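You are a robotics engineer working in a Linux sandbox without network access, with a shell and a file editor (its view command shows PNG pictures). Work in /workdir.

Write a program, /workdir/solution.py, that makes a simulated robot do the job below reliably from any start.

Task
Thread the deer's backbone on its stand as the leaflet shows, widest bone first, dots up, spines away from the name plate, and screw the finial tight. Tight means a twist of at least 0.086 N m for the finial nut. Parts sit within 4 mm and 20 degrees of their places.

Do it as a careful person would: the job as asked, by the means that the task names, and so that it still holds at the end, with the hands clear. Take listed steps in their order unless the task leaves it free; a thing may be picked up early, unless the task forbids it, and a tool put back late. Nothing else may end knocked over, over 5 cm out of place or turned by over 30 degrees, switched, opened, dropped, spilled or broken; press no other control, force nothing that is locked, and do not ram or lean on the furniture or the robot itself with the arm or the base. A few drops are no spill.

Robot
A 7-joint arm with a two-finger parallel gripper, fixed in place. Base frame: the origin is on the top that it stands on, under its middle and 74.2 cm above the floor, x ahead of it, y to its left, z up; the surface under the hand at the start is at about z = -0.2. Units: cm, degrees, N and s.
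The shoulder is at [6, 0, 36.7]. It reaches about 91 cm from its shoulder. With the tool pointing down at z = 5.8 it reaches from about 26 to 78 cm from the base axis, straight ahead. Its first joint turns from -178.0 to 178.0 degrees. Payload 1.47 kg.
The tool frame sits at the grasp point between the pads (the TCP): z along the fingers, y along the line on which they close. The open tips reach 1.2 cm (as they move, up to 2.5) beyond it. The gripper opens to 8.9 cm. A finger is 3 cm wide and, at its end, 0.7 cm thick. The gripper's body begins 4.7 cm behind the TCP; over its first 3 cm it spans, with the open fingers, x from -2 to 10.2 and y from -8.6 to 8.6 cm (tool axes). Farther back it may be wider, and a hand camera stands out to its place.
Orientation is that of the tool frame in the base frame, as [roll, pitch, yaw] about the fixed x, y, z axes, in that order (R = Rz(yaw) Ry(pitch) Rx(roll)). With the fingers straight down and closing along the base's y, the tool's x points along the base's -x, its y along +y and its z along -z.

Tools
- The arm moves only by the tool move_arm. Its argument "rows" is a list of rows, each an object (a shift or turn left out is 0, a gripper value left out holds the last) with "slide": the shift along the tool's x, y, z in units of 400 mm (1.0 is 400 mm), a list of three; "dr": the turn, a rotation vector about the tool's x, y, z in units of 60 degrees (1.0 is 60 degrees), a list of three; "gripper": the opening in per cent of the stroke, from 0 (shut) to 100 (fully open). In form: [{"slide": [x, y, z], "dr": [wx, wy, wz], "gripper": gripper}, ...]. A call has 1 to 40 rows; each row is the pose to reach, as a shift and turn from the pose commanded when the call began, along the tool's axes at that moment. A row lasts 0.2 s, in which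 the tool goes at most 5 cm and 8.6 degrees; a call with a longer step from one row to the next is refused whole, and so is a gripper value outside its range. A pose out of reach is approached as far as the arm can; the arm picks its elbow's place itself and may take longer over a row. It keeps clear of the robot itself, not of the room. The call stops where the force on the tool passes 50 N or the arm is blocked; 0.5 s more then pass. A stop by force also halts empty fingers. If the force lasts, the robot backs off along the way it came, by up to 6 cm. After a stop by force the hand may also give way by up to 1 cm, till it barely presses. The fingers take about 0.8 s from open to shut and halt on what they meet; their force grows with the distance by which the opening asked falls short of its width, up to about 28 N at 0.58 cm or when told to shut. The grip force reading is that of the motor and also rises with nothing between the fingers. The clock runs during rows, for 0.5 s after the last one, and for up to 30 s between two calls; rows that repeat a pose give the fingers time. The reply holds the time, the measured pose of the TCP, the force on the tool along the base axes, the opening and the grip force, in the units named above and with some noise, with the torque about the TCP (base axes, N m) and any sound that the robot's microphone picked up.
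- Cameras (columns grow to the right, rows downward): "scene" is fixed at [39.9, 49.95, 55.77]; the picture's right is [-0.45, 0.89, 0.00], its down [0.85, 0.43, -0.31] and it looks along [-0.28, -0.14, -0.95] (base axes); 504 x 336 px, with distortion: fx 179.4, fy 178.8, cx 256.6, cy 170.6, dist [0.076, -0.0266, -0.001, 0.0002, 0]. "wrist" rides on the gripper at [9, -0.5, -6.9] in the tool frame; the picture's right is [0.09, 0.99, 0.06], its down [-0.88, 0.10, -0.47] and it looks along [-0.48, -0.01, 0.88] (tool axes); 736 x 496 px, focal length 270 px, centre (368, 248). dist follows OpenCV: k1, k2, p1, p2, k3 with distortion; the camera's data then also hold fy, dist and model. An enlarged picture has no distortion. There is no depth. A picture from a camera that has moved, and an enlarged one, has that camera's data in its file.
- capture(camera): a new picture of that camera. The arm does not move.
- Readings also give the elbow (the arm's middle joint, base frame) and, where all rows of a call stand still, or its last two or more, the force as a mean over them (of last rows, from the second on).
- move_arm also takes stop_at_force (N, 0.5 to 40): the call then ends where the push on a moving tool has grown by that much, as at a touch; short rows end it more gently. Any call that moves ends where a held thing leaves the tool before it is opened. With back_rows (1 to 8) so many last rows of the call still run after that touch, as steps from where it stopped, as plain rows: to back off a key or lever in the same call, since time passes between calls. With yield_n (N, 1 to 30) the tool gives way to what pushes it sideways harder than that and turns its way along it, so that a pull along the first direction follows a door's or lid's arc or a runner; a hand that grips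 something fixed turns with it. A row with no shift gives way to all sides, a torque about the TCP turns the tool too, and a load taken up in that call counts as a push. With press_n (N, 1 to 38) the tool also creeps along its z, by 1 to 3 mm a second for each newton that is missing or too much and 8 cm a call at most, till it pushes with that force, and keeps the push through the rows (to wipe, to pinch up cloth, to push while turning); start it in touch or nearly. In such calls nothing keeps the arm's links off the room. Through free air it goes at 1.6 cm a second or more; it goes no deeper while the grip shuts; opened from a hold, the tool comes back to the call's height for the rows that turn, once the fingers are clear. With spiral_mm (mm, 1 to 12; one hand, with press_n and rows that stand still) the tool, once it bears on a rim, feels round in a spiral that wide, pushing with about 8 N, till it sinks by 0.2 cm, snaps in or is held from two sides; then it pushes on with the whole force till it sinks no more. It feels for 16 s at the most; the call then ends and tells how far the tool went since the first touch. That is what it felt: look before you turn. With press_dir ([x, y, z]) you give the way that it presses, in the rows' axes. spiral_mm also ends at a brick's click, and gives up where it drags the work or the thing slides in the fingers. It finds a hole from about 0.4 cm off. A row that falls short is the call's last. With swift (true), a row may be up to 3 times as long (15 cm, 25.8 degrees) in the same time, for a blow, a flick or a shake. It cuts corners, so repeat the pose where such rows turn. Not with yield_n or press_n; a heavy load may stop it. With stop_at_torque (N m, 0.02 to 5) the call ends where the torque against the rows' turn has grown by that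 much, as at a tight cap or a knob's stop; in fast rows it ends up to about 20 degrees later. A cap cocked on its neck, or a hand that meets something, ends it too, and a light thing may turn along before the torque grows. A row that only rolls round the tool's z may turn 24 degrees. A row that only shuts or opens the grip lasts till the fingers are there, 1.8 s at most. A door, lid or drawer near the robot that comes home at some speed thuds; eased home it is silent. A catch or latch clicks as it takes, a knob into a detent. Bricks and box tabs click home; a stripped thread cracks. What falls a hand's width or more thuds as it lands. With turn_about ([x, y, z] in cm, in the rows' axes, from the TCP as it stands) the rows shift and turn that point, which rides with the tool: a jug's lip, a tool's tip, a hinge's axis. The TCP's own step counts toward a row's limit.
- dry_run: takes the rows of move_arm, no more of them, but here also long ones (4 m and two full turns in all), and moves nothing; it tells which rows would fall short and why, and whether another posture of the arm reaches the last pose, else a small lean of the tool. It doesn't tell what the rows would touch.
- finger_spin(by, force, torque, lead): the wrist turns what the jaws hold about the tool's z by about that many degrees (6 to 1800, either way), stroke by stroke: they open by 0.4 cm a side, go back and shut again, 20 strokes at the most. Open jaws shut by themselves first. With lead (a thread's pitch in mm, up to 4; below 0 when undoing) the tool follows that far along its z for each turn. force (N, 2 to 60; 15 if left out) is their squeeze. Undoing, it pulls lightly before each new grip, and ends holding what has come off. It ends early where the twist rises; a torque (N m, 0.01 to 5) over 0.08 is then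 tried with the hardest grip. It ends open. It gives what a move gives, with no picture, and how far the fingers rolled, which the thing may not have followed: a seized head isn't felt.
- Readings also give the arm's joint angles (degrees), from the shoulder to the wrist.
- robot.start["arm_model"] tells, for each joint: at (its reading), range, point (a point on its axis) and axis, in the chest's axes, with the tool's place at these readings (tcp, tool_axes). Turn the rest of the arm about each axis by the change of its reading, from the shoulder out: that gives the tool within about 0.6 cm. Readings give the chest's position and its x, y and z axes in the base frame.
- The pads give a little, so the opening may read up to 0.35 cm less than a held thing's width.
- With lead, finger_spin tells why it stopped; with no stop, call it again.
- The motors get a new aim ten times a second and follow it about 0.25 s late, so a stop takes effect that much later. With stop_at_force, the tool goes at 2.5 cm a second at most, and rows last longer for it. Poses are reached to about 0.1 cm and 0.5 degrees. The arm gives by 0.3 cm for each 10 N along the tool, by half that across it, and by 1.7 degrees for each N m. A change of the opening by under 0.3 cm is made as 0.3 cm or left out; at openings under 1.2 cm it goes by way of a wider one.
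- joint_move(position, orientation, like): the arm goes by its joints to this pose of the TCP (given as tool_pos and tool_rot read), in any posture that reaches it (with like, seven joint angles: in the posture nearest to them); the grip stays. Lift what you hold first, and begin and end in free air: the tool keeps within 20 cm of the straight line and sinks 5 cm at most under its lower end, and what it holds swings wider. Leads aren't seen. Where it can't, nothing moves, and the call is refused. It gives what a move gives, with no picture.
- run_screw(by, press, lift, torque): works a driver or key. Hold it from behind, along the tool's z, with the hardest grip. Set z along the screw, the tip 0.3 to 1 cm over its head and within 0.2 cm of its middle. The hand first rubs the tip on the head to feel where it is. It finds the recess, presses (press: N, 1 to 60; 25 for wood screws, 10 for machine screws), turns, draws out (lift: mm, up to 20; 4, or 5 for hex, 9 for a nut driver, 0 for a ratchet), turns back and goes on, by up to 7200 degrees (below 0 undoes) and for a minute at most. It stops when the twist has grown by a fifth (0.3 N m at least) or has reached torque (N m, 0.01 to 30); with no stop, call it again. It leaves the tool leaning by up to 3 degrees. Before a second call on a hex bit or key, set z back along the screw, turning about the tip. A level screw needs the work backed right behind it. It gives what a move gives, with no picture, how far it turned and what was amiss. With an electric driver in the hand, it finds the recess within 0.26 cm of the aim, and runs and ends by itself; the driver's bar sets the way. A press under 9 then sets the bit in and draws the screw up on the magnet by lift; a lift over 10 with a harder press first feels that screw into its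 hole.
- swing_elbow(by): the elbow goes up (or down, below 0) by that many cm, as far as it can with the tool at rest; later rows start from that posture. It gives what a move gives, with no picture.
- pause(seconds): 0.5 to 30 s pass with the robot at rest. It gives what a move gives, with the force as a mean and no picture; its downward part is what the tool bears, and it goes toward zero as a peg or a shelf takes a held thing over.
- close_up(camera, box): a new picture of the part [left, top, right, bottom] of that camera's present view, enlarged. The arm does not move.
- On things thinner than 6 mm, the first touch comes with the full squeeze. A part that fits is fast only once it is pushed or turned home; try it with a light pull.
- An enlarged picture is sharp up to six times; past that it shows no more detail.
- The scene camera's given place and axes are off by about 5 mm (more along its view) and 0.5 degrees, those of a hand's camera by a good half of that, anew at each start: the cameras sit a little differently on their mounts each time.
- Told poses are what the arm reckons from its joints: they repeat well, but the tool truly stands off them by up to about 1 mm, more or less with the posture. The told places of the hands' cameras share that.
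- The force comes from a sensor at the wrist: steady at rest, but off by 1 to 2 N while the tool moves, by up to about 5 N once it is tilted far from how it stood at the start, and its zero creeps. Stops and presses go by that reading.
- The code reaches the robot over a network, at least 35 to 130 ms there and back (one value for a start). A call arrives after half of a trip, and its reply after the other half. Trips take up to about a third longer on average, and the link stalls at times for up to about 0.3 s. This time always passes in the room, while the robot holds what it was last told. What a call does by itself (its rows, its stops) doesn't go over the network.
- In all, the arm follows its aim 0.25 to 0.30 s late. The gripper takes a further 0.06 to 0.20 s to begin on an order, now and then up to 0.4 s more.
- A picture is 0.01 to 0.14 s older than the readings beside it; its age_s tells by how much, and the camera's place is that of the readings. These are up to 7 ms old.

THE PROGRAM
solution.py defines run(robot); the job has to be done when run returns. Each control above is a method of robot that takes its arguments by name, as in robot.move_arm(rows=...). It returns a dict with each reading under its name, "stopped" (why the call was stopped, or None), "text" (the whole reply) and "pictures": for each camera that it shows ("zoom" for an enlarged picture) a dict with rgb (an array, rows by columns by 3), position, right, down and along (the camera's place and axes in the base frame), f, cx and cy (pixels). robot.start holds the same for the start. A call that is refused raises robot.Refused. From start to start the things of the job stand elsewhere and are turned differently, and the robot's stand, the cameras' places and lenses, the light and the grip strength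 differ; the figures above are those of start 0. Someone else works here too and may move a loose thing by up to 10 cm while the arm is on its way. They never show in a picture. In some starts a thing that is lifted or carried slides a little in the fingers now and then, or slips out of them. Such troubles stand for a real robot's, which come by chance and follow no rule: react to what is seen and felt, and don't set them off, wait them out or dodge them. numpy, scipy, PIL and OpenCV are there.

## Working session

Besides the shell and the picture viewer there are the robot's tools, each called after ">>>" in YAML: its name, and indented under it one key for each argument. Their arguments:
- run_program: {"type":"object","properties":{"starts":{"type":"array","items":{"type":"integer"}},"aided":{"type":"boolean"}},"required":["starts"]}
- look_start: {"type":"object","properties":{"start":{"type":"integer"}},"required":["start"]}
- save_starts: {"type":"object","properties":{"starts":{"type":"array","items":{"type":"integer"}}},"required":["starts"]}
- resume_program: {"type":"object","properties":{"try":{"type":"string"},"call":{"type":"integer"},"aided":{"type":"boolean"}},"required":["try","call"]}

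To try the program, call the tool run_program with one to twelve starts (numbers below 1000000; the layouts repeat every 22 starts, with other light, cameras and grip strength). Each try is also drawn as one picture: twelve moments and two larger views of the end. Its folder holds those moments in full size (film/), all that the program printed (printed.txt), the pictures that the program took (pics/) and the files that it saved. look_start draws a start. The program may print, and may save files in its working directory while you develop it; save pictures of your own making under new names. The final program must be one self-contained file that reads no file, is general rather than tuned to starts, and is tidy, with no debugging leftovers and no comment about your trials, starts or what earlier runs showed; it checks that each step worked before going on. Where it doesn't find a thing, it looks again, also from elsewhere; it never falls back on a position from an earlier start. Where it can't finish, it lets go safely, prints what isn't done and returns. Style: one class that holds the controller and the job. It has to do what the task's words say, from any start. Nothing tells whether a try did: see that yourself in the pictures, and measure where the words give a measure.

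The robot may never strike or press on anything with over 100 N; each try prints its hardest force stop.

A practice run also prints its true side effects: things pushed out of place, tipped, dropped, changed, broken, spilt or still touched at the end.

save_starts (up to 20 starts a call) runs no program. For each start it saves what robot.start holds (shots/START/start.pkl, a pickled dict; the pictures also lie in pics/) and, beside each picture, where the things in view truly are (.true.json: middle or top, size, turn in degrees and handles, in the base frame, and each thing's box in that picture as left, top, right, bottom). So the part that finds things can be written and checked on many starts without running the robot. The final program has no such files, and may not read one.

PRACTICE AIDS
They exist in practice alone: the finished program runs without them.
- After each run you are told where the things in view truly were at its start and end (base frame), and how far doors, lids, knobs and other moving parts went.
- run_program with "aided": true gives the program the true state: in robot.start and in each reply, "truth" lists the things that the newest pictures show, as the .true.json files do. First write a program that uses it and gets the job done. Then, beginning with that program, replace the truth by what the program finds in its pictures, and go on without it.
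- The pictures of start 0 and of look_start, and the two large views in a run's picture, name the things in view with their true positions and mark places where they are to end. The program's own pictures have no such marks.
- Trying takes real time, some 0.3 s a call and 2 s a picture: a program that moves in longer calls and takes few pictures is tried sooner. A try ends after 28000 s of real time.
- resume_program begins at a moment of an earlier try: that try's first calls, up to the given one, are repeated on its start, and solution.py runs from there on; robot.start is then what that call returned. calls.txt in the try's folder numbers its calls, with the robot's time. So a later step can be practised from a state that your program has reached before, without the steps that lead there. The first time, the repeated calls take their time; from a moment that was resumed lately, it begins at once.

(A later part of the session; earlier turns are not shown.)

```bash
cd /workdir && sed -n 1010,1475p core.py
```

```text
        return False

    def locate_rod(self):
        """Measures the rod's tip from two sides; tells whether it could."""
        tip, sightings = Record(kind="tip", load=self.stand.load), []
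        anchor = self.on_rod(ROD_TIP - 0.7)[:3, 3]
        for side, ahead in ROD_VIEWS:
            goal = self.rod_view_pose(side, ahead)
            if apart(goal, self.tool) > 1 and not self.glide(goal):
                return False
            view = self.close_view(anchor, 2)
            pose = self.match(view, [(tip, self.stand.pose)], anchor, 0.45, 40)[2]
            pose, quality = self.refine(view, tip, pose, (X, Y), (0.1, 0.06, 0.04))
            ray = self.eye(view) - anchor
            if quality > 0.45:
                sightings.append(Record(side=side, foot=pose[:3, 3], ray=ray / ray[2]))
                if any(self.cross(other, sightings[-1]) for other in sightings if other.side * side < 0):
                    return True
        return False

    def cross(self, first, second):
        """Puts the stand where two lines of sight to its rod meet; tells whether they do."""
        gap, spread = second.foot - first.foot, second.ray - first.ray
        rise = -gap @ spread / (spread @ spread)
        if norm(gap + rise * spread) > 0.2 or abs(first.foot[2] + rise - self.table) > 0.5:
            return False
        self.stand_heights.append(first.foot[2] + rise)
        rise = np.median(self.stand_heights) - first.foot[2]
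        self.stand.pose[:3, 3] = (first.foot + second.foot + rise * (first.ray + second.ray)) / 2
        return True

    # ------------------------------------------------------------ picking up

    def grips_on(self, part, leans):
        """The ways to take an upright part, each with the tool's place in the part's frame; the plainest comes first."""
        scale, grips = self.scale, []

        def offer(place, width, spare, cost=0):
            grips.append(Record(place=place, width=width, opening=min(width + spare, STROKE), cost=cost + lean / 12))

        def centred(y, heading, floor, rise):
            return corner_frame((0, y, floor), heading, lean, np.mean(finger_span(lean, rise - floor)))

        for lean in leans:
            if part.kind == "bone":
                heights = np.linspace(0.6, 1.8, 9)
                arch, end = np.where(heights < 1.4, 3.05, 2.75) * scale, spine_end(part.rank) * scale
                back, front = finger_span(lean, heights * scale - 0.3)
                offer(corner_frame((0, 0, 0.3), -90, lean, max(arch + front)), 0.39 * scale, 1.8)
                offer(corner_frame((0, 0, 0.3), 90, lean, -max(arch - back)), 0.39 * scale, 4, 0.5)
                for heading in (52, 70, 90, 110, 128, -52, -70, -90, -110, -128) * (lean > 15):
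                    offer(centred(0, heading, 1.33 * scale, 1.75 * scale), 3.3 * scale, 0.8, 3)
                for heading in (0, 180):
                    offer(centred((end - 1.65 * scale) / 2, heading, 0.2, 1.2), end + 1.65 * scale, 1.2, 1)
                continue
            if part.kind == "nut":
                place, width, spare = centred(0, 0, 0.2 if lean else 0.35, 0.9), 2.5 * scale, 1.4
            else:
                place, width, spare = centred(0, 22.5, -0.3 - 0.01 * lean if part.on_peg else 0.04, 0.25), 3 * scale, 0.9
            offer(place, width, spare)
            if 0 < lean < 20:
                offer(place @ frame(turn=(0, 0, 180)), width, spare, 6)
        return grips

    def rolling_grip(self, part, lean, turn):
        """A grip from the side of the part's y, whose fingers clear the table when it lies upright or with its y up."""
        grip = self.grips_on(part, (lean,))[0]
        if part.kind == "nut":
            behind = 2 * FINGER_HALF_WIDTH * toward(lean)[0] - RADIUS["nut"] * self.scale + 0.19
            grip.place = corner_frame((0, 0, 0.15 if part.roll == 180 else -0.2), -90, lean, behind)
        grip.place = grip.place @ frame(turn=(0, 0, turn))
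        return grip

    def shifting_grips(self, part):
        """Grips that serve only to move a part, as it lies, to a handier place."""
        if part.roll == 90:
            return [self.rolling_grip(part, *choice) for choice in ((85, 0), (85, 180), (72, 0))]
        return self.grips_on(part, LEANS)[0 if part.roll else 1:]

    def next_grips(self, part):
        """The grips for threading a part or, if it has fallen over, for rolling it back."""
        if part.roll:
            choices = [(60, 0)] + [(56, 0), (30, 180), (34, 180)] * (part.kind == "nut")
            return [self.rolling_grip(part, *choice) for choice in choices]
        return self.grips_on(part, LEANS[:-1]) if part.kind == "disc" else self.grips_on(part, (0,))[:1]

    def ways_to(self, part, grips):
        """The ways to reach the part with these grips, from every side that its shape allows."""
        step = 360 if part.kind == "bone" or part.roll == 90 else 45 if part.on_peg else 15
        for grip in grips * (part.roll == 180):
            grip.place = self.flip(part) @ grip.place
        return self.reachable(part, [part.pose @ frame(turn=(0, 0, yaw)) for yaw in range(0, 360, step)], grips)

    def reachable(self, part, poses, grips):
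        """The ways for the hand to come to these grips on the part at these poses, from above or aslant; the easiest first."""
        ways = []
        for grip, pose in product(grips, poses):
            if ways and grip.cost > min(way.cost for way in ways) + 1:
                continue
            goal = pose @ grip.place
            corners = apply(goal, [(x, y * grip.width / 2, FINGER_TIP) for x in (-1.5, 1.5) for y in (-1, 1)])
            low = self.posture(goal) if corners[:, 2].min() > self.table - 0.25 and goal[2, 2] < -0.4 else None
            for slant in (0, 11)[:0 if low is None else 1 if part.on_peg or tilt_of(goal) > 160 else 2]:
                entry = np.r_[-slant * goal[:2, 2], 5]
                high = self.posture_like(frame(entry) @ goal, low)
                gap = 0 if high is None else min(self.clearance(each, grip.opening, part) for each in np.linspace(low, high, 3))
                if gap > 0.6:
                    strain = max(0, abs(low[6]) - 150) + max(0, 45 - low[3], low[3] - 160) + abs(high - self.angles).max() / 13
                    cost = grip.cost + strain / 15 + slant / 4 + 8 * abs(goal[2, 1]) + 4 * (1 + goal[2, 2]) + 2 * max(0, 2.5 - gap)
                    ways.append(Record(pose=pose, grip=grip, entry=entry, angles=high, cost=cost))
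                    break
        return sorted(ways, key=lambda way: way.cost)

    @staticmethod
    def along(way, share):
        """The tool's pose on a way, from the grip (0) to the entry (1)."""
        return frame(share * way.entry) @ way.pose @ way.grip.place

    def approach(self, ways):
        """Travels to the entry of the first of the ways that there is a route to; gives that way, or None."""
        for way in islice(ways, 4):
            if not self.held:
                self.grip(way.grip.opening)
            elif self.opening < 0.1:
                break
            if self.travel(self.along(way, 1), way.angles):
                return way
        return None

    def pick(self, part, ways):
        """Takes the part in one of these ways after a last look; tells whether it is held."""
        way = self.approach(ways)
        seen = way and self.review(part)
        if not seen or (seen.rank, seen.roll) != (part.rank, part.roll):
            return False
        symmetry = {"bone": 360, "disc": 45 if seen.on_peg else 1, "nut": 1}[part.kind]
        turns = round(turn_of(inv(seen.pose) @ way.pose)[2] / symmetry)
        change = inv(way.pose) @ seen.pose @ frame(turn=(0, 0, turns * symmetry))
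        ways = self.reachable(seen, [way.pose @ change], [way.grip])
        return bool(ways) and norm(turn_of(change)) < 20 and apart(self.along(ways[0], 1), self.tool) < 2 and self.lift(seen, ways[0])

    def lift(self, part, way):
        """Goes in along the way, grips the part and comes out again; tells whether the part came along, and nothing else.

        Felt crumples, and clamps its peg, unless it is only just pinched."""
        goal, felt = self.along(way, 0), part.kind == "disc"
        closing = felt * (FELT_PINCH * way.grip.width + FELT_STEP * (-1 if part.on_peg else 1.5))
        for _ in range(4 if felt else 1):
            self.glide(self.along(way, 0.5))
            self.glide(goal, 0.4, stop_at_force=5)
            if self.tool[2, 3] > goal[2, 3] + 0.2:
                break
            self.grip(closing)
            self.held, part.grip, part.in_hand = part, way.grip, inv(self.tool) @ way.pose
            clamped = False
            if self.feels_held():
                self.glide(self.along(way, 0.28), 0.25)
                self.glide(self.along(way, 1), 1.2)
                clamped = part.on_peg and self.board_came_up(part, self.close_view(self.top_of(part), 5))
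                if not clamped and (self.measure_held() if felt else self.feels_held()):
                    self.forget(part)
                    return True
                if self.feels_held():
                    self.glide(goal, 0.4, stop_at_force=3)
            self.let_go()
            closing += FELT_STEP * (2 if clamped else -1)
        self.glide(self.along(way, 1))
        return False

    def board_came_up(self, disc, view):
        """Whether wood now hides the mat that was seen beside the board before the disc was lifted."""
        within, beside = (apply(disc.pose, BOARD_SIDES[:, :3] * (1, out, 1) * self.scale) for out in (0.8, 1.2))
        shown = self.visible(view, beside, 0.3) & self.visible(disc.view, beside, 0.3)
        wood = np.percentile(self.warmth(disc.view, within), 70)
        before, after = (abs(self.warmth(each, beside) - wood) for each in (disc.view, view))
        return (shown & (before > 0.4) & (after < before / 5)).sum() > 2

    def feels_held(self):
        return self.opening > 0.1 and -0.6 < self.opening - self.held.grip.width < 0.3

    def let_go(self):
        self.grip(max(self.held.grip.opening, self.opening + 1))
        self.held = None

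    def measure_held(self):
        """Measures how the part sits in the fingers; tells whether it could."""
        part = self.held
        if not self.feels_held():
            return False
        view = self.close_view(apply(self.tool @ part.in_hand, (0, 0, HEIGHT[part.kind] / 2)), 3.2)
        last = view.tool @ part.in_hand
        free = (X, Y, Z, ROLL, PITCH, YAW)[:5 + (part.kind == "bone")]
        reaches = (0.15, 0.1, 0.08) if part.kind == "disc" else (0.15, 0.08, 0.05)
        fits = [self.refine(view, part, last, free, reaches)]
        if fits[0][1] < 0.75:
            slid = self.match(view, [(part, last)], apply(last, (0, 0, HEIGHT[part.kind])), 1.0, 12)[2]
            fits.append(self.refine(view, part, slid, free, (0.25, *reaches)))
        pose, quality = max(fits, key=lambda fit: fit[1])
        if quality < 0.6 or part.kind == "bone" and self.shows_dots(view, pose) is False:
            return False
        part.in_hand = inv(view.tool) @ pose
        return True

    def set_down(self, roll):
        """Puts the held part on a bare patch of mat with this roll, turned so that it is easy to take again."""
        part = self.held
        steady_roll = 78 + part.rank if (part.kind, roll) == ("bone", 90) else roll

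        def lying(way):
            return Record(kind=part.kind, rank=part.rank, quality=part.quality, pose=way.pose, roll=roll, on_peg=False)

        room = cv2.distanceTransform(np.uint8(self.bare), cv2.DIST_L2, 5) * CELL
        detour = abs(norm(GROUND - SHOULDER, axis=2) - 48) / 6 + norm(GROUND - self.tool[:2, 3], axis=2) / 25
        foot = self.table + 0.4 * part.on_peg
        for place in peaks(np.float32(20 + np.minimum(room, 12) - detour) * (room > RADIUS[part.kind] + 1.5), 0, 6, 10):
            poses = [frame((*place, foot), (0, 0, yaw)) @ self.resting(part, steady_roll) for yaw in range(0, 360, 20)]
            way = self.approach(way for way in self.reachable(part, poses, [part.grip])
                                if self.ways_to(lying(way), self.next_grips(lying(way))[:2]))
            if self.opening < 0.1:
                return self.let_go()
            if way:
                self.glide(self.along(way, 0), 0.25, stop_at_force=3)
                self.let_go()
                self.loose.append(lying(way))
                return self.glide(self.along(way, 1))
        raise RuntimeError("there is no room to put it down")

    def fetch(self, kind, rank):
        """Gets a part of this kind into the hand in a grip fit for threading; first rights or shifts it if need be."""
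        askew = bool(self.held) and not self.measure_held()
        if askew:
            self.set_down(0)
        failures = 0
        for _ in range(16):
            if self.held:
                return
            part = self.find(kind, rank)
            ways = self.ways_to(part, self.next_grips(part)) if failures % 5 < 4 or kind == "disc" else []
            shifting = not ways
            if shifting:
                ways = self.ways_to(part, self.shifting_grips(part))
            failures += 1
            if not ways:
                heading = heading_of(part.pose[:2, 3] - SHOULDER) + 137 * failures
                if any(self.visit(self.looking_pose(self.middle_of(part), heading, 10, far)) for far in (18, 26, 36)):
                    self.review(part)
            elif self.pick(part, ways[(askew + failures // 4) % len(ways):]):
                failures, self.bumped = 0, False
                if shifting:
                    self.set_down(part.roll)
                elif part.roll:
                    self.set_down(part.roll - 90)
        if not self.held:
            raise RuntimeError("it could not be picked up")

    # ------------------------------------------------------------ threading

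    def threading_pose(self, height):
        """The tool pose that puts the held part's underside on the rod at this nominal height."""
        pose = self.on_rod(height)
        if self.held.kind != "bone":
            pose = pose @ frame(turn=(0, 0, 180 - heading_of(inv(self.held.in_hand)[:2, 1])))
        return pose @ inv(self.held.in_hand)

    def lowest_height(self, seat):
        """How far down the held part can be led before the rod meets the hand, or the fingers the stack."""
        lengths = np.arange(0, ROD_TIP, 0.1)
        rod = apply(self.held.in_hand, np.outer(lengths, (0, 0, self.scale)))
        x, back = rod[:, 0], -rod[:, 2]
        body = (back > 3.9) & (x < 2.65 + 0.125 * (back - 4.5))
        bracket = back > 10.7 - 0.65 * (x - 3.4)
        camera = norm((rod - apply(self.mount, (0, 0, -1.2)))[:, ::2], axis=1) < 2.5
        room = lengths[np.argmax(body | bracket | camera)]
        tips = apply(inv(self.held.in_hand), [(side * FINGER_HALF_WIDTH, 0, FINGER_TIP) for side in (1, -1)])
        return max(ROD_TIP - room, seat + 0.15 + max(0, 0.1 - tips[:, 2].min() / self.scale))

    def line_up(self):
        """Brings the held part just over the rod's tip; tells whether it is there."""
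        if not (self.check_stand() and self.locate_rod() and self.measure_held()):
            return False
        self.glide(self.threading_pose(ROD_TIP + 3))
        for _ in range(3):
            before = self.held.in_hand
            self.glide(self.threading_pose(ROD_TIP + 0.5))
            if not self.measure_held():
                return False
            if norm((self.held.in_hand - before)[:3, 3]) < 0.1:
                break
        return self.glide(self.threading_pose(ROD_TIP + 0.3))

    def withdraw(self):
        """Lifts the hand straight up till it is clear of the rod."""
        self.glide(raised(self.aim, max(0, self.on_rod(ROD_TIP)[2, 3] + 5.5 - self.tool[2, 3])), 1.5)

    def held_height(self):
        return (inv(self.stand.pose) @ self.tool @ self.held.in_hand)[2, 3] / self.scale

    def held_offset(self):
        return apart(self.tool @ self.held.in_hand, self.stand.pose)

    def circle_down(self, pose, radius, depth):
        """Goes twice round the pose while sinking by the depth; tells whether nothing stopped it."""
        turns = [frame((*radius * toward(50 * index), -depth * index / 16)) @ pose for index in range(16)]
        return self.follow(turns + [raised(pose, -depth)], stop_at_force=6)

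    def lead_bone(self, seat):
        """Leads the held bone down the rod as far as the hand can; tells whether it got past the rod's shoulder."""
        heights = np.r_[np.arange(ROD_TIP + 0.15, ROD_SHOULDER + 0.2, -0.13), ROD_SHOULDER + np.arange(0.15, -0.4, -0.05)]
        if not self.follow([self.threading_pose(height) for height in heights], stop_at_force=3):
            if self.held_height() > ROD_SHOULDER + 0.3:
                return False
            self.circle_down(self.threading_pose(self.held_height()), 0.07, 0.35)
        went = self.glide(self.threading_pose(ROD_SHOULDER - 0.8), 0.1, stop_at_force=4)
        if not went and self.held_height() > ROD_SHOULDER - 0.55:
            return False
        self.glide(self.threading_pose(self.lowest_height(seat)), 0.4, stop_at_force=5)
        return True

    def lead_disc(self):
        """Works the held disc over the rod's shoulder, from where it slides down by itself."""
        if not self.glide(self.threading_pose(ROD_SHOULDER + 0.1), 0.2, stop_at_force=4):
            return False
        self.circle_down(self.threading_pose(ROD_SHOULDER), 0.08, 0.4)
        self.glide(self.threading_pose(ROD_SHOULDER - 0.8), 0.15, stop_at_force=4)
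        return True

    def shake_down(self, part, release):
        """Nudges a part that may be hanging on the rod where it was let go."""
        if self.travel(raised(release, self.on_rod(ROD_TIP)[2, 3] + 5.5 - release[2, 3])):
            self.glide(release, 0.4, stop_at_force=3)
            self.grip(part.grip.width + 0.1)
            self.circle_down(self.aim, 0.2, -0.8)
            self.grip(part.grip.opening + 0.5)
            self.withdraw()

    def is_seated(self, part, seat):
        """Looks from one side after another whether the part lies on the rod at the seat's height."""
        part.pose, votes = self.on_rod(seat), []
        for side, ahead in ROD_VIEWS:
            if sum(votes) < 2 and self.travel(self.rod_view_pose(side, ahead)):
                votes.append(self.shows_on_stack(self.close_view(self.top_of(part), 4), part))
        return sum(votes) >= 2

    def shows_on_stack(self, view, part):
        """Whether the part's outline is at its pose in the picture, round a dark face for felt and a pale one for bone."""
        pose = self.match(view, [(part, part.pose)], self.top_of(part), 0.4, 14)[2]
        pose, quality = self.refine(view, part, pose, (X, Y, YAW)[:2 + (part.kind == "bone")], (0.15, 0.12, 0.08))
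        face = apply(pose, circle((0, 0, HEIGHT[part.kind]), 1.05, 24)[None, :, :3] * self.scale)
        pale = np.median(sample(view.image, self.project(view, face))) > 0.6 * np.percentile(view.image.mean(axis=2), 99)
        return quality > 0.55 and apart(pose, part.pose) < 0.35 and (part.kind == "nut" or pale == (part.kind == "bone"))

    def add(self, kind, rank):
        """Puts the next bone or disc on the stack."""
        seat = COLLAR_TOP + self.stand.load
        for _ in range(8):
            self.fetch(kind, rank)
            if not (self.line_up() and (self.lead_bone(seat) if kind == "bone" else self.lead_disc())):
                if self.feels_held() or self.held_offset() > 1:
                    self.withdraw()
                    continue
            part, release = self.held, self.threading_pose(min(self.held_height(), ROD_SHOULDER))
            self.let_go()
            self.withdraw()
            if not self.is_seated(part, seat):
                self.shake_down(part, release)
                if not self.is_seated(part, seat):
                    continue
            self.stand.load += HEIGHT[kind]
            return
        raise RuntimeError("it would not go on the rod")

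    # ------------------------------------------------------------ the finial

    def start_finial(self):
        """Sets the held nut over the stud, down to where its thread begins; tells whether it is there, between the fingers."""
        nut = self.held
        if self.line_up():
            self.glide(self.threading_pose(ROD_SHOULDER + 0.3), 0.05, stop_at_force=3)
            if self.feels_held() and self.held_height() > THREAD_START + 0.25:
                self.follow([self.aim], press_n=8, spiral_mm=3)
            if self.feels_held() and self.held_height() < THREAD_START + 0.25 and self.held_offset() < 0.4:
                return True
        dropped_on_stud = not self.feels_held() and self.held_offset() < 1
        self.withdraw()
        if not (dropped_on_stud and self.is_seated(nut, THREAD_START)):
            return False
        self.grip(nut.grip.opening)
        return self.glide(self.threading_pose(ROD_TIP + 3)) and self.glide(self.threading_pose(THREAD_START), 0.4, stop_at_force=4)

    def spin(self, way):
        """Turns the nut on (1) or off (-1) till something stops it; gives the turns made and the reason."""
        turns = 0
        for _ in range(6):
            reply = self.read(self.robot.finger_spin(by=way * 1800, force=15, lead=way * THREAD_LEAD_MM,
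                                                     torque=TWIST_NM if way > 0 else 2 * TWIST_NM))
            turns += abs(reply["fingers rolled"]) / 360
            if reply["stopped"]:
                break
        self.aim = self.tool
        return turns, str(reply["stopped"])

    def tighten(self):
        """Spins the nut down and lets it go; tells whether it got tight. One that jams early is taken off again."""
        nut, height = self.held, self.held_height()
        if abs(nut.in_hand[0, 3]) > 0.15 or tilt_of(nut.in_hand) < 178:
            self.grip(nut.grip.opening)
            nut.in_hand = frame((0, nut.in_hand[1, 3], 0)) @ inv(nut.grip.place)
            self.glide(self.threading_pose(height), 0.2)
        turns, reason = self.spin(1)
        tight = "torque asked" in reason and turns > 2
        if not tight:
            self.spin(-1)
        if not self.feels_held():
            self.held = None
        self.withdraw()
        return tight

    def screw_finial(self):
        for _ in range(6):
            self.fetch("nut", 0)
            nut = self.held
            if self.start_finial() and self.tighten() and self.is_seated(nut, COLLAR_TOP + self.stand.load):
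                return
        raise RuntimeError("it could not be screwed tight")

    # ------------------------------------------------------------ the job

    def prepare(self):
        self.glide(raised(self.tool, max(0, 35 - self.tool[2, 3])))
        self.take_stock()
        self.survey(lambda: not any(map(self.lacks, HEIGHT)), self.stand.pose[:2, 3] if self.stand else self.tool[:2, 3])
        if not self.stand:
            raise RuntimeError("the stand was not found")
        self.calibrate()
        self.find_front()

    def retire(self):
        """Leaves whatever is still held on the rod, if it is there, or else on the table, and lifts the hand clear."""
        if self.held and self.held_offset() < 0.4 and self.held_height() < ROD_TIP - 0.3:
            self.let_go()
        self.glide(raised(self.aim, max(0, 26 - self.tool[2, 3])), 1.5, stop_at_force=8)
        if self.held:
            self.set_down(self.held.roll)
        self.glide(raised(self.aim, max(0, 33 - self.tool[2, 3])))

    def run(self):
        try:
            self.prepare()
            while len(self.wanted) > 1:
                self.add(*self.wanted[0])
                del self.wanted[0]
            self.screw_finial()
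            print("The backbone is threaded and the finial is tight.")
        except (RuntimeError, self.robot.Refused) as trouble:
            left = [{"bone": f"bone {rank + 1}", "disc": "a felt disc", "nut": "the finial"}[kind] for kind, rank in self.wanted]
            print(f"Stopped at {left[0]}: {trouble}. Not put on: {', '.join(left)}.")
        with suppress(RuntimeError, self.robot.Refused):
            self.retire()


def run(robot):
    BackboneJob(robot).run()
```

```bash
cd /workdir && cat dev.py build.sh ev.sh tr.sh sm.sh; ls runs | tail -12
```

```text
# ================= development wrapper =================
import time, pickle, traceback, os
np.set_printoptions(precision=2, suppress=True, linewidth=200)
def P(T): return f"{T[:3,3]} yaw {heading_of(T[:2,0]):.1f} tilt {tilt_of(T):.1f}"
class Spy:
    def __init__(s, r): s.r=r; s.start=r.start; s.Refused=r.Refused; s.n=0; s.pic=0; s.truth=r.start.get('truth'); s.clock=0; s.f=open('trace.txt','w')
    def log(s,*a): print(*a,file=s.f); s.f.flush()
    def __getattr__(s, name):
        def call(**kw):
            try: r=getattr(s.r,name)(**kw)
            except s.Refused as e: s.log('   REFUSED',name,{k:v for k,v in kw.items() if k!='rows'},e); raise
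            s.n+=1; s.truth=r.get('truth',s.truth); s.clock=r.get('clock',s.clock)
            if r.get('pictures'): s.pic+=1
            if name not in('capture','close_up'):
                known=('clock','tool_pos','tool_rot','contact_force','torque','grip_width','grip_force','joint angles','elbow','joints allow','chest')
                extra=[l for l in r['text'].split('\n') if not l.startswith(known)]
                s.log(f"   #{s.n} t{r.get('clock')} {name}",len(kw.get('rows',[])) or '',{k:v for k,v in kw.items() if k not in('rows','position','orientation','like')} or '',r.get('tool_pos'),'F',r.get('contact_force'),'Tz',r.get('torque',[0]*3)[2],'w',r.get('grip_width'),r.get('grip_force'),*(['q',np.round(r['joint angles']).astype(int)] if name=='joint_move' else []),'STOP '+str(r['stopped']) if r.get('stopped') else '',extra or '')
            return r
        return call
class Dev(BackboneJob):
    k=0
    def log(s,*a): s.robot.log(*a)
    def view_of(s,p):
        v=super().view_of(p); v.n=s.robot.n; v.pic=s.robot.pic
        with open('views.pkl','ab') as f: pickle.dump(dict(n=v.n,pic=v.pic,tool=v.tool,f=v.f,centre=v.centre,opening=v.opening,mount=s.mount,told=s.told_mount,scale=s.scale,table=s.table,stand=s.stand and (s.stand.pose,s.stand.load),held=s.held and (s.held.kind,s.held.rank,s.held.in_hand)),f)
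        return v
    def refine(s,view,part,pose,free,*a,**k):
        out,q=super().refine(view,part,pose,free,*a,**k); views=[view]
        s.log(f'  refine {part.kind} pic{[v.pic for v in views]} q{q:.2f}',P(out),'d',(out-pose)[:3,3])
        if DRAW:
          for v in views:
            im=np.clip(v.image[...,::-1]*1.2,0,255).astype(np.uint8).copy()
            for p in s.trace(v,part,out,False)[1]: cv2.circle(im,tuple(int(a) for a in np.round(p*8)),10,(255,0,255),-1,cv2.LINE_AA,3)
            cv2.putText(im,f'q{q:.2f}',(600,30),0,1,(0,255,255),2); cv2.imwrite(f'o{v.pic:03d}_{part.kind}.jpg',im)
        return out,q
    def match(s,view,guesses,anchor,*a):
        r=super().match(view,guesses,anchor,*a); s.log(f'  match {r[1].kind} pic{view.pic} score {r[0]:.2f}',r[2][:3,3]); return r
    def spot(s):
        r=super().spot(); s.log('spot pic',s.lens.pic,[(k,p[:2].round().tolist()) for k,p in r],'leaflet',s.leaflet is not None and P(s.leaflet))
        cv2.imwrite('map.png',np.uint8(np.dstack([s.paper,s.mat,s.paper&~s.mat]))[::-1]*255); return r
    def adjust(s,x):
        r=super().adjust(x); e=inv(s.told_mount)@s.mount; s.log('adjust',r,len(x),'mount',e[:3,3],turn_of(e),'scale %.4f table %.3f'%(s.scale,s.table))
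        for p in s.loose+[s.stand]: s.log('    ',p.kind,p.rank,P(p.pose))
        return r
    def measure_held(s,*a):
        r=super().measure_held(*a); s.log('held',r,s.held and (s.held.in_hand[:3,3].round(3).tolist(),'axis',np.degrees(s.held.in_hand[:2,2]))); return r
def wrap(name):
    def f(s,*a,**k):
        d=lambda x:(f'{x.kind}{getattr(x,"rank","")} '+(P(x.pose) if hasattr(x,'pose') else '') if isinstance(x,Record) and hasattr(x,'kind') else f'[{len(x)}]' if isinstance(x,list) else P(x) if isinstance(x,np.ndarray) and x.shape==(4,4) else '' if callable(x) or isinstance(x,Record) else str(x))
        if name not in QUIET: s.log('>',name,*map(d,a))
        t=time.time(); r=getattr(BackboneJob,name)(s,*a,**k); s.log('<',name,d(r),'(%.1fs)'%(time.time()-t)); return r
    setattr(Dev,name,f)
QUIET='inspect reachable lowest_height sees_name_plate is_seated locate_rod'.split()
for n in QUIET+'survey calibrate find_front pick fetch thread add screw_finial set_down lift lead_bone lead_disc shake_down check_stand line_up start_finial tighten review spin'.split():
    if hasattr(BackboneJob,n): wrap(n)
DRAW=True
RESUME=None
def stepwrap(name):
    inner=getattr(Dev,name)
    def f(s,*a):
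        s.k+=1
        if RESUME and s.k<RESUME[1]: return
        if RESUME and s.k==RESUME[1]: s.__dict__.update(pickle.load(open(f'/workdir/runs/{RESUME[0]}/state{s.k}.pkl','rb')))
        if RESUME and s.k==RESUME[1]: s.wanted=([each for rank in range(BONES) for each in (("disc", 0), ("bone", rank))][1:] + [("nut", 0)])[s.k-2:]
        st={k:v for k,v in s.__dict__.items() if k!='robot'}
        if s.k>1:
            for p in s.loose+[s.stand]+s.dismissed: p.view=None
            st['lens']=Record(**{**s.lens.__dict__,'image':np.zeros(s.lens.image.shape[:2]+(0,))})
            pickle.dump(st,open(f'state{s.k}.pkl','wb')); s.log(f'=== STEP {s.k} after call {s.robot.n}')
        return inner(s,*a)
    setattr(Dev,name,f)
for n in 'prepare add screw_finial'.split(): stepwrap(n)
SKIP=False
DROPS=None   # function(rng) -> {step: [hooks]}
def _grip(s,o): s.last_grip=o; return BackboneJob.grip(s,o)
Dev.grip=_grip
PLAN={}
def drop(s,why):
    s.log('!!! DROP',why,s.held.kind,P(s.tool@s.held.in_hand)); g=s.last_grip; s.grip(s.opening+0.9); s.grip(g)
    v=s.close_view(np.r_[(s.tool@s.held.in_hand)[:2,3],0],14); cv2.imwrite(f'drop{s.k}_{why}.jpg',np.uint8(s.wide_view().image[...,::-1]))
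def dropwrap(name,hook):
    inner=getattr(Dev,name)
    def f(s,*a):
        todo=PLAN.get(s.k)
        if todo and s.held:
            if todo[0]==hook: drop(s,todo.pop(0))
            elif hook=='low' and todo[0]=='mid':
                goal=s.tool.copy(); goal[:3,3]=(goal[:3,3]*.7+s.rod_view_pose(0)[:3,3]*.3); goal[2,3]=15; s.travel(goal); drop(s,todo.pop(0))
            elif hook=='tip' and name=='line_up': pass
        r=inner(s,*a)
        if todo and s.held and name=='line_up' and todo[0]=='tip' and r: drop(s,todo.pop(0))
        return r
    setattr(Dev,name,f)
dropwrap('check_stand','low'); dropwrap('locate_rod','stand'); dropwrap('line_up','none')
DRILL=None
LIE=[]
def _dots(s,*a):
    r=BackboneJob.shows_dots(s,*a); return r if r is None or not LIE else not r
Dev.shows_dots=_dots
_sd=Dev.set_down
def _set(s,roll):
    if roll==0: LIE.clear()
    return _sd(s,roll)
Dev.set_down=_set
def drill(s,rng):
    s.prepare(); s.k+=1
    for kind,rank,n in DRILL(rng):
        try:
            if n<0:
                n=0; p=s.find(kind,rank); p.pose=p.pose@s.flip(p); p.roll=180; LIE.append(1)
            for i in range(n+1):
                s.log(f'=== STEP {s.k} after call {s.robot.n}'); c=s.robot.n
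                s.fetch(kind,rank); ok=s.measure_held(); print(s.k,kind,rank,'fetched',ok,'calls',s.robot.n-c); s.k+=1
                if i==n: s.set_down(0); break
                room=cv2.distanceTransform(np.uint8(s.bare), cv2.DIST_L2, 5)*CELL
                for place in peaks(np.float32(20+np.minimum(room,18)-abs(norm(GROUND-SHOULDER,axis=2)-48)/4),0,6,6):
                    if s.travel(hand_frame((*place,rng.uniform(10,18)),heading_of(place-SHOULDER)+rng.choice([-90,90])+rng.uniform(-20,20),rng.uniform(40,85) if kind=='bone' else rng.uniform(0,60))): break
                s.log('!!! DROP'); s.grip(5); s.let_go(); s.travel(hand_frame(s.tool[:3,3]+(0,0,3),heading_of(s.tool[:2,3]-SHOULDER)))
        except RuntimeError as e: print(s.k,kind,rank,'FAILED',e); s.k+=1; s.retire()
def run(robot):
    if SKIP: Dev.tighten=lambda s:(_ for _ in ()).throw(RuntimeError('SKIPPED the spinning'))
    t=time.time(); spy=Spy(robot)
    if DROPS: PLAN.update(DROPS(np.random.default_rng(int(robot.start['pictures']['wrist']['rgb'].sum()) if 'wrist' in robot.start.get('pictures',{}) else 0))); print(PLAN)
    try: drill(Dev(spy),np.random.default_rng(int(abs(robot.start['tool_pos'][0])*100))) if DRILL else Dev(spy).run()
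    except Exception: print(traceback.format_exc()[-900:])
    print('real %.0f s'%(time.time()-t))
#!/bin/bash
# build.sh [run step]
cd /workdir; cat core.py dev.py > solution.py
[ -n "$1" ] && echo "RESUME=('$1',$2)" >> solution.py && grep "=== STEP $2 " runs/$1/trace.txt
python3 -c "import solution"
python /workdir/lint.py
#!/bin/bash
# ev.sh run step : decisions after a drop
W=${W:-130} ./tr.sh $1 $2 | sed -n "/${3:-DROP}/,\$p" | grep -e DROP -e "^> pick" -e "^< review" -e "^< inspect [bdn]" -e "^< lift" -e "^> survey" -e "^> set_down" -e STOP -e "^held" -e REFUSED -e heard | sed 's/ ([0-9.]*s)//' | uniq | head -${N:-30}
#!/bin/bash
# tr.sh run[_startN] step [laststep] : condensed trace
r=$(ls -d /workdir/runs/$1 /workdir/runs/$1_* 2>/dev/null | head -1); e=${3:-$2}
sed -n "/=== STEP $2 /,/=== STEP $((e+1)) /p" $r/trace.txt | grep -v -e "^  match" -e "refine stand" -e "reachable" | sed -e "s/\['mean force[^']*'\]*//" -e "s/'stop_at_force'/sf/" -e "s/move_arm/mv/" -e "s/; the commanded pose.*//" -e 's/ tilt 0.0//' | cut -c1-${W:-170}
#!/bin/bash
# sm.sh RUNNO : the unusual events of each try
for d in /workdir/runs/$1*; do echo "## $(basename $d)"; awk '/^=== STEP/{s=$3} /DROP|STOP|heard|REFUSED|held False|^< (line_up|lead_bone|lead_disc|is_seated|pick|locate_rod|survey|tighten|start_finial) False|^> set_down|^> survey|^> shake/{l=$0; sub(/; the commanded.*/,"",l); sub(/\{.position.*\}/,"",l); sub(/the force on the tool changed.*/,"force",l); sub(/\[.mean force[^\]]*\]./,"",l); sub(/ \([0-9.]*s\)/,"",l); gsub(/ +/," ",l); print s": "substr(l,1,200)}' $d/trace.txt | uniq -c | sed 's/^ *1 //' | head -${N:-25}; done
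027_start1
027_start11
027_start6
027_start8
028_start11
028_start6
029_start11
029_start6
030_start11
030_start6
031_start11
031_start6
```

```bash
cd /workdir && grep -n -B12 -A3 "force on the tool" runs/031_start11/trace.txt | cut -c1-260 | head -70; echo; ./ev.sh 031_start11 3 fetch; echo; ./ev.sh 031_start6 2 fetch
```

```text
298-   #100 t133.8 move_arm 8 {'stop_at_force': 5} [52.47, -33.6, 6.84] F [-1.0, 0.6, 0.3] Tz -0.05 w 2.2 0.0  
299-   #101 t135.3 move_arm 2  [52.47, -33.6, 6.84] F [-1.2, 0.6, 0.5] Tz -0.06 w 0.41 25.2  ['mean force: [-1.1, 0.59, 0.43]']
300-   #102 t137.3 move_arm 7  [52.45, -33.57, 8.23] F [-1.1, 0.5, 0.1] Tz -0.07 w 0.41 25.4  
301-   #103 t138.9 move_arm 5  [52.4, -33.6, 11.84] F [-1.3, 0.3, -0.1] Tz -0.05 w 0.41 25.5  
302-< lift True (5.5s)
303-< pick True (9.0s)
304-> set_down 0
305-< reachable [4] (0.2s)
306-< reachable [1] (0.0s)
307-   #104 t140.2 joint_move   [52.43, -33.61, 14.03] F [-0.7, 0.6, -0.1] Tz -0.04 w 0.41 25.1 q [-40  42  -1  87  17  64  39]  
308-   #105 t145.2 joint_move   [50.76, -36.18, 13.99] F [-3.9, 1.8, 1.9] Tz -0.56 w 0.41 25.6 q [ -57   66    0   57   44   99 -137]  
309-   #106 t147.0 joint_move   [50.8, -36.17, 7.69] F [-3.8, 1.7, 1.7] Tz -0.54 w 0.41 26.0 q [ -57   75    1   51   44   97 -139]  
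310:   #107 t152.1 move_arm 22 {'stop_at_force': 3} [50.81, -36.22, 2.78] F [-3.7, 1.5, 2.4] Tz -0.54 w 0.41 25.4 STOP stopped in row 22: the force on the tool changed by as much as was asked; the commanded pose now lies on the row's line, as far along as the 
311-   #108 t153.3 move_arm 2  [50.82, -36.22, 2.78] F [-3.7, 1.6, 1.9] Tz -0.53 w 2.2 0.1  ['mean force: [-3.64, 1.6, 2.07]']
312-   #109 t154.6 move_arm 3  [50.81, -36.16, 7.6] F [-3.7, 1.3, 2.3] Tz -0.52 w 2.2 0.1  
313-< set_down True (11.7s)
--
1647-   #429 t595.6 joint_move   [26.17, 49.85, 37.01] F [-0.5, -0.5, -0.7] Tz -0.01 w 8.87 0.1 q [ 66   9   1  99   4  68 125]  
1648-   #430 t596.9 joint_move   [26.11, 49.88, 24.83] F [-0.6, -0.3, -0.1] Tz -0.02 w 8.87 0.0 q [ 65  16   2 111   5  50 124]  
1649-spot pic 204 [('bone', [-1.0, 39.0]), ('disc', [2.0, 42.0]), ('disc', [31.0, 61.0]), ('disc', [6.0, 46.0]), ('disc', [22.0, 60.0]), ('disc', [41.0, 51.0]), ('disc', [39.0, 53.0]), ('disc', [34.0, 58.0]), ('disc', [36.0, 56.0]), ('nut', [32.0, 58.0]), ('nu
1650-  match bone pic205 score 0.23 [ 0.38 38.8  -0.21]
1651-  refine bone pic[205] q0.09 [ 3.47 39.09  2.7 ] yaw 42.3 tilt 0.0 d [3.09 0.28 2.9 ]
1652-  match bone pic205 score 0.29 [ 1.55 38.35  0.91]
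1653-  refine bone pic[205] q0.16 [ 2.86 38.33  2.21] yaw -178.1 tilt 32.0 d [ 1.31 -0.02  1.3 ]
1654-  match bone pic205 score 0.29 [ 0.44 38.5   1.67]
1655-  refine bone pic[205] q0.16 [-1.03 37.87  0.78] yaw 44.4 tilt 105.1 d [-1.47 -0.62 -0.89]
1656-  match bone pic205 score 0.23 [ 0.38 38.8  -0.21]
1657-  refine bone pic[205] q0.14 [ 4.75 39.27  3.83] yaw 37.0 tilt 7.6 d [4.36 0.47 4.03]
1658-< inspect None (1.5s)
1659:   #433 t600.0 joint_move   [35.61, 47.18, 25.2] F [-2.0, -2.1, 0.0] Tz -0.04 w 8.87 0.1 q [ 56  18   2 108   2  50  91] STOP the force on the tool passed its limit at 74 N (the readings are from after the stop); the commanded pose is now the measured one
1660:   #434 t601.2 move_arm 37 {'stop_at_force': 10} [35.66, 47.07, 24.88] F [-2.9, -4.3, 0.5] Tz -0.08 w 8.55 0.0 STOP stopped in row 3: the force on the tool changed by as much as was asked; the commanded pose now lies on the row's line, as far along as the
1661:   #435 t602.5 move_arm 37 {'stop_at_force': 10} [35.89, 47.0, 24.99] F [-4.2, -5.0, 2.6] Tz -0.03 w 8.61 0.0 STOP stopped in row 3: the force on the tool changed by as much as was asked; the commanded pose now lies on the row's line, as far along as the 
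1662:   #436 t603.6 move_arm 37 {'stop_at_force': 10} [36.18, 46.85, 24.87] F [-0.6, -0.2, -0.6] Tz -0.01 w 8.55 0.1 STOP stopped in row 3: the force on the tool changed by as much as was asked; the commanded pose now lies on the row's line, as far along as th
1663:   #437 t606.7 move_arm 37 {'stop_at_force': 10} [37.57, 45.51, 24.75] F [-0.5, -0.2, -0.5] Tz -0.01 w 8.55 0.0 STOP stopped in row 13: the force on the tool changed by as much as was asked; the commanded pose now lies on the row's line, as far along as t
1664:   #438 t607.9 move_arm 37 {'stop_at_force': 10} [37.54, 45.49, 24.71] F [-2.6, -2.1, 1.2] Tz -0.2 w 8.55 0.0 STOP stopped in row 3: the force on the tool changed by as much as was asked; the commanded pose now lies on the row's line, as far along as the 
1665:   #439 t609.1 move_arm 37 {'stop_at_force': 10} [37.59, 45.4, 24.6] F [-1.3, -1.2, -0.3] Tz -0.17 w 8.55 0.1 STOP stopped in row 3: the force on the tool changed by as much as was asked; the commanded pose now lies on the row's line, as far along as the 
1666:   #440 t610.1 move_arm 37 {'stop_at_force': 10} [37.54, 45.4, 24.7] F [-0.6, 0.2, -0.7] Tz -0.01 w 8.55 0.1 STOP stopped in row 2: the force on the tool changed by as much as was asked; the commanded pose now lies on the row's line, as far along as the t
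1667:   #441 t611.2 move_arm 37 {'stop_at_force': 10} [37.57, 45.38, 24.66] F [-0.6, -0.4, -0.3] Tz -0.02 w 8.55 0.1 STOP stopped in row 3: the force on the tool changed by as much as was asked; the commanded pose now lies on the row's line, as far along as th
1668:   #442 t612.4 move_arm 37 {'stop_at_force': 10} [37.72, 44.99, 24.42] F [-0.3, -0.1, 0.1] Tz 0.0 w 8.55 0.1 STOP stopped in row 3: the force on the tool changed by as much as was asked; the commanded pose now lies on the row's line, as far along as the t
1669:   #443 t613.5 move_arm 37 {'stop_at_force': 10} [37.77, 44.88, 24.41] F [-0.5, -0.1, 0.0] Tz -0.02 w 8.55 0.2 STOP stopped in row 3: the force on the tool changed by as much as was asked; the commanded pose now lies on the row's line, as far along as the
1670:   #444 t614.8 move_arm 37 {'stop_at_force': 10} [37.92, 44.48, 24.15] F [-0.6, 0.1, -0.3] Tz 0.0 w 8.55 0.1 STOP stopped in row 4: the force on the tool changed by as much as was asked; the commanded pose now lies on the row's line, as far along as the t
1671-   #445 t623.6 move_arm 37 {'stop_at_force': 10} [35.05, 39.82, 15.54] F [-0.6, -0.3, -0.2] Tz 0.03 w 8.55 0.0  ['stops so far: 1, the hardest at 74 N']
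1672-   #446 t631.6 move_arm 37 {'stop_at_force': 10} [33.37, 37.73, 10.74] F [-2.2, -0.2, 1.0] Tz 0.07 w 8.55 0.1  ['stops so far: 1, the hardest at 74 N']
1673-   #447 t637.2 move_arm 25 {'stop_at_force': 10} [31.47, 37.99, 8.38] F [-3.0, 0.4, 1.7] Tz -0.06 w 8.55 0.0  ['stops so far: 1, the hardest at 74 N']
1674-spot pic 206 [('bone', [44.0, 21.0]), ('bone', [51.0, 28.0]), ('bone', [44.0, 12.0]), ('stand', [47.0, 20.0]), ('disc', [40.0, 18.0]), ('disc', [61.0, 28.0]), ('disc', [58.0, 31.0]), ('disc', [64.0, 25.0]), ('disc', [56.0, 34.0]), ('disc', [66.0, 23.0]), 
1675-   #449 t648.5 move_arm 37 {'stop_at_force': 10} [31.99, 39.94, 31.87] F [-3.4, 0.4, 1.6] Tz -0.07 w 8.61 0.1  ['stops so far: 1, the hardest at 74 N']
1676-   #450 t651.5 move_arm 11 {'stop_at_force': 10} [31.48, 38.1, 37.0] F [-2.9, 0.3, 1.8] Tz -0.05 w 8.55 0.1  ['stops so far: 1, the hardest at 74 N']
1677-   #451 t659.5 move_arm 37 {'stop_at_force': 10} [40.55, 32.47, 35.96] F [-1.2, -0.5, -0.3] Tz 0.08 w 8.55 0.0  ['stops so far: 1, the hardest at 74 N']
1678-   #452 t667.4 move_arm 37 {'stop_at_force': 10} [48.63, 29.7, 36.14] F [-0.5, -0.2, -0.7] Tz -0.01 w 8.55 0.0  ['stops so far: 1, the hardest at 74 N']
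1679-   #453 t670.2 move_arm 11 {'stop_at_force': 10} [51.42, 28.93, 36.99] F [-0.9, -0.2, -0.6] Tz -0.02 w 8.61 0.1  ['stops so far: 1, the hardest at 74 N']
1680:   #454 t673.9 move_arm 37 {'stop_at_force': 10} [51.92, 28.74, 32.31] F [-0.4, -0.2, -0.5] Tz -0.01 w 8.55 0.1 STOP stopped in row 16: the force on the tool changed by as much as was asked; the commanded pose now lies on the row's line, as far along as t
1681:   #455 t675.4 move_arm 37 {'stop_at_force': 10} [52.0, 28.65, 31.96] F [-2.7, -1.2, 0.0] Tz 0.01 w 8.55 0.0 STOP stopped in row 4: the force on the tool changed by as much as was asked; the commanded pose now lies on the row's line, as far along as the t
1682:   #456 t676.6 move_arm 37 {'stop_at_force': 10} [52.17, 28.37, 31.95] F [-0.8, 0.0, -0.5] Tz -0.01 w 8.55 0.0 STOP stopped in row 3: the force on the tool changed by as much as was asked; the commanded pose now lies on the row's line, as far along as the
1683:   #457 t683.3 move_arm 37 {'stop_at_force': 10} [48.1, 31.39, 28.79] F [-0.5, -0.3, -0.6] Tz -0.01 w 8.55 0.0 STOP stopped in row 30: the force on the tool changed by as much as was asked; the commanded pose now lies on the row's line, as far along as th
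1684-   #458 t691.3 move_arm 37 {'stop_at_force': 10} [42.33, 30.85, 27.32] F [-0.3, -0.1, -0.6] Tz 0.0 w 8.55 0.0  ['stops so far: 1, the hardest at 74 N']
1685-   #459 t699.3 move_arm 37 {'stop_at_force': 10} [36.26, 29.8, 25.87] F [-0.2, -0.4, -0.4] Tz 0.0 w 8.61 0.0  ['stops so far: 1, the hardest at 74 N']
1686-   #460 t704.3 move_arm 22 {'stop_at_force': 10} [32.98, 28.75, 24.91] F [-0.2, 0.0, -0.2] Tz -0.02 w 8.61 0.0  ['stops so far: 1, the hardest at 74 N']

> pick bone2 [ 61.88 -52.     1.65] yaw -113.2 tilt 180.0 [3]
< inspect bone2 [ 61.86 -51.83   1.65] yaw -113.6 tilt 180.0
< review bone2 [ 61.86 -51.83   1.65] yaw -113.6 tilt 180.0
< lift True
> set_down 180
> pick bone2 [ 53.5  -37.5    1.65] yaw -80.0 tilt 180.0 [1]
< inspect bone2 [ 53.5  -37.54  -0.21] yaw 100.3
< review bone2 [ 53.5  -37.54   1.65] yaw -79.7 tilt 180.0
< lift True
> set_down 90
> pick bone2 [ 53.5  -37.5    1.38] yaw 40.0 tilt 80.0 [1]
< review None
> survey  [ 54.72 -39.01]

> pick bone4 [25.86 20.32  1.61] yaw 157.8 tilt 180.0 [10]
< inspect bone3 [25.89 20.37  1.61] yaw 157.7 tilt 180.0
< review bone3 [25.89 20.37  1.61] yaw 157.7 tilt 180.0
> survey  [27.52 24.26]
< inspect bone3 [27.15  7.11  1.61] yaw -156.4 tilt 180.0
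< inspect bone4 [25.96 20.39  1.61] yaw 157.8 tilt 180.0
> pick bone4 [25.96 20.39  1.61] yaw 157.8 tilt 180.0 [10]
< inspect bone4 [25.92 20.35  1.61] yaw 157.7 tilt 180.0
< review bone4 [25.92 20.35  1.61] yaw 157.7 tilt 180.0
< lift True
> set_down 180
   #66 t78.2 mv 22 {sf: 3} [7.51, 49.95, 2.65] F [-0.5, 0.3, 0.3] Tz 0.0 w 0.35 25.6 STOP stopped in row 22: the force on the tool
> pick bone4 [11.25 47.75  1.61] yaw -120.0 tilt 180.0 [1]
< inspect bone4 [11.29 47.75 -0.14] yaw 59.7
< review bone4 [11.29 47.75  1.61] yaw -120.3 tilt 180.0
< lift True
> set_down 90
> pick bone4 [10.25 47.75  1.36] yaw -120.0 tilt 82.0 [1]
< inspect bone4 [10.09 47.85  1.38] yaw -119.9 tilt 89.7
< review bone4 [10.09 47.85  1.38] yaw -119.9 tilt 89.7
< lift True
> set_down 0
> pick bone4 [10.25 47.75 -0.14] yaw -60.0 [1]
< inspect bone4 [10.33 47.79  1.61] yaw 120.0 tilt 180.0
< review bone4 [10.33 47.79  1.61] yaw 120.0 tilt 180.0
> pick bone4 [10.33 47.79  1.61] yaw 120.0 tilt 180.0 [1]
< inspect bone4 [10.29 47.75 -0.14] yaw -59.9
< review bone4 [10.29 47.75  1.61] yaw 120.1 tilt 180.0
< lift True
> set_down 90
```

```bash
cd /workdir && ls runs/031_start11 | grep -v "^o[0-9]" ; ls runs/031_start11/film; grep -o "leaflet .*" runs/031_start11/trace.txt | uniq -c; ls runs/031_start11/pics | sed -n '200,210p'
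```

```text
calls.txt
film
film.png
map.png
pics
printed.txt
solution.py
trace.txt
views.pkl
00_0s.png
01_35s.png
02_76s.png
03_118s.png
04_175s.png
05_250s.png
06_350s.png
07_486s.png
08_667s.png
09_789s.png
10_938s.png
11_1046s.png
      1 leaflet [52.   2.  -0.5] yaw -48.0 tilt 0.0
      5 leaflet [52.    2.   -0.21] yaw -48.0 tilt 0.0
     19 leaflet [53.    1.   -0.21] yaw -48.0 tilt 0.0
     47 leaflet [67.   14.   -0.21] yaw 132.0 tilt 0.0
267_zoom.png
268_zoom.json
268_zoom.png
271_wrist.json
271_wrist.png
272_zoom.json
272_zoom.png
273_zoom.json
273_zoom.png
274_zoom.json
274_zoom.png
```

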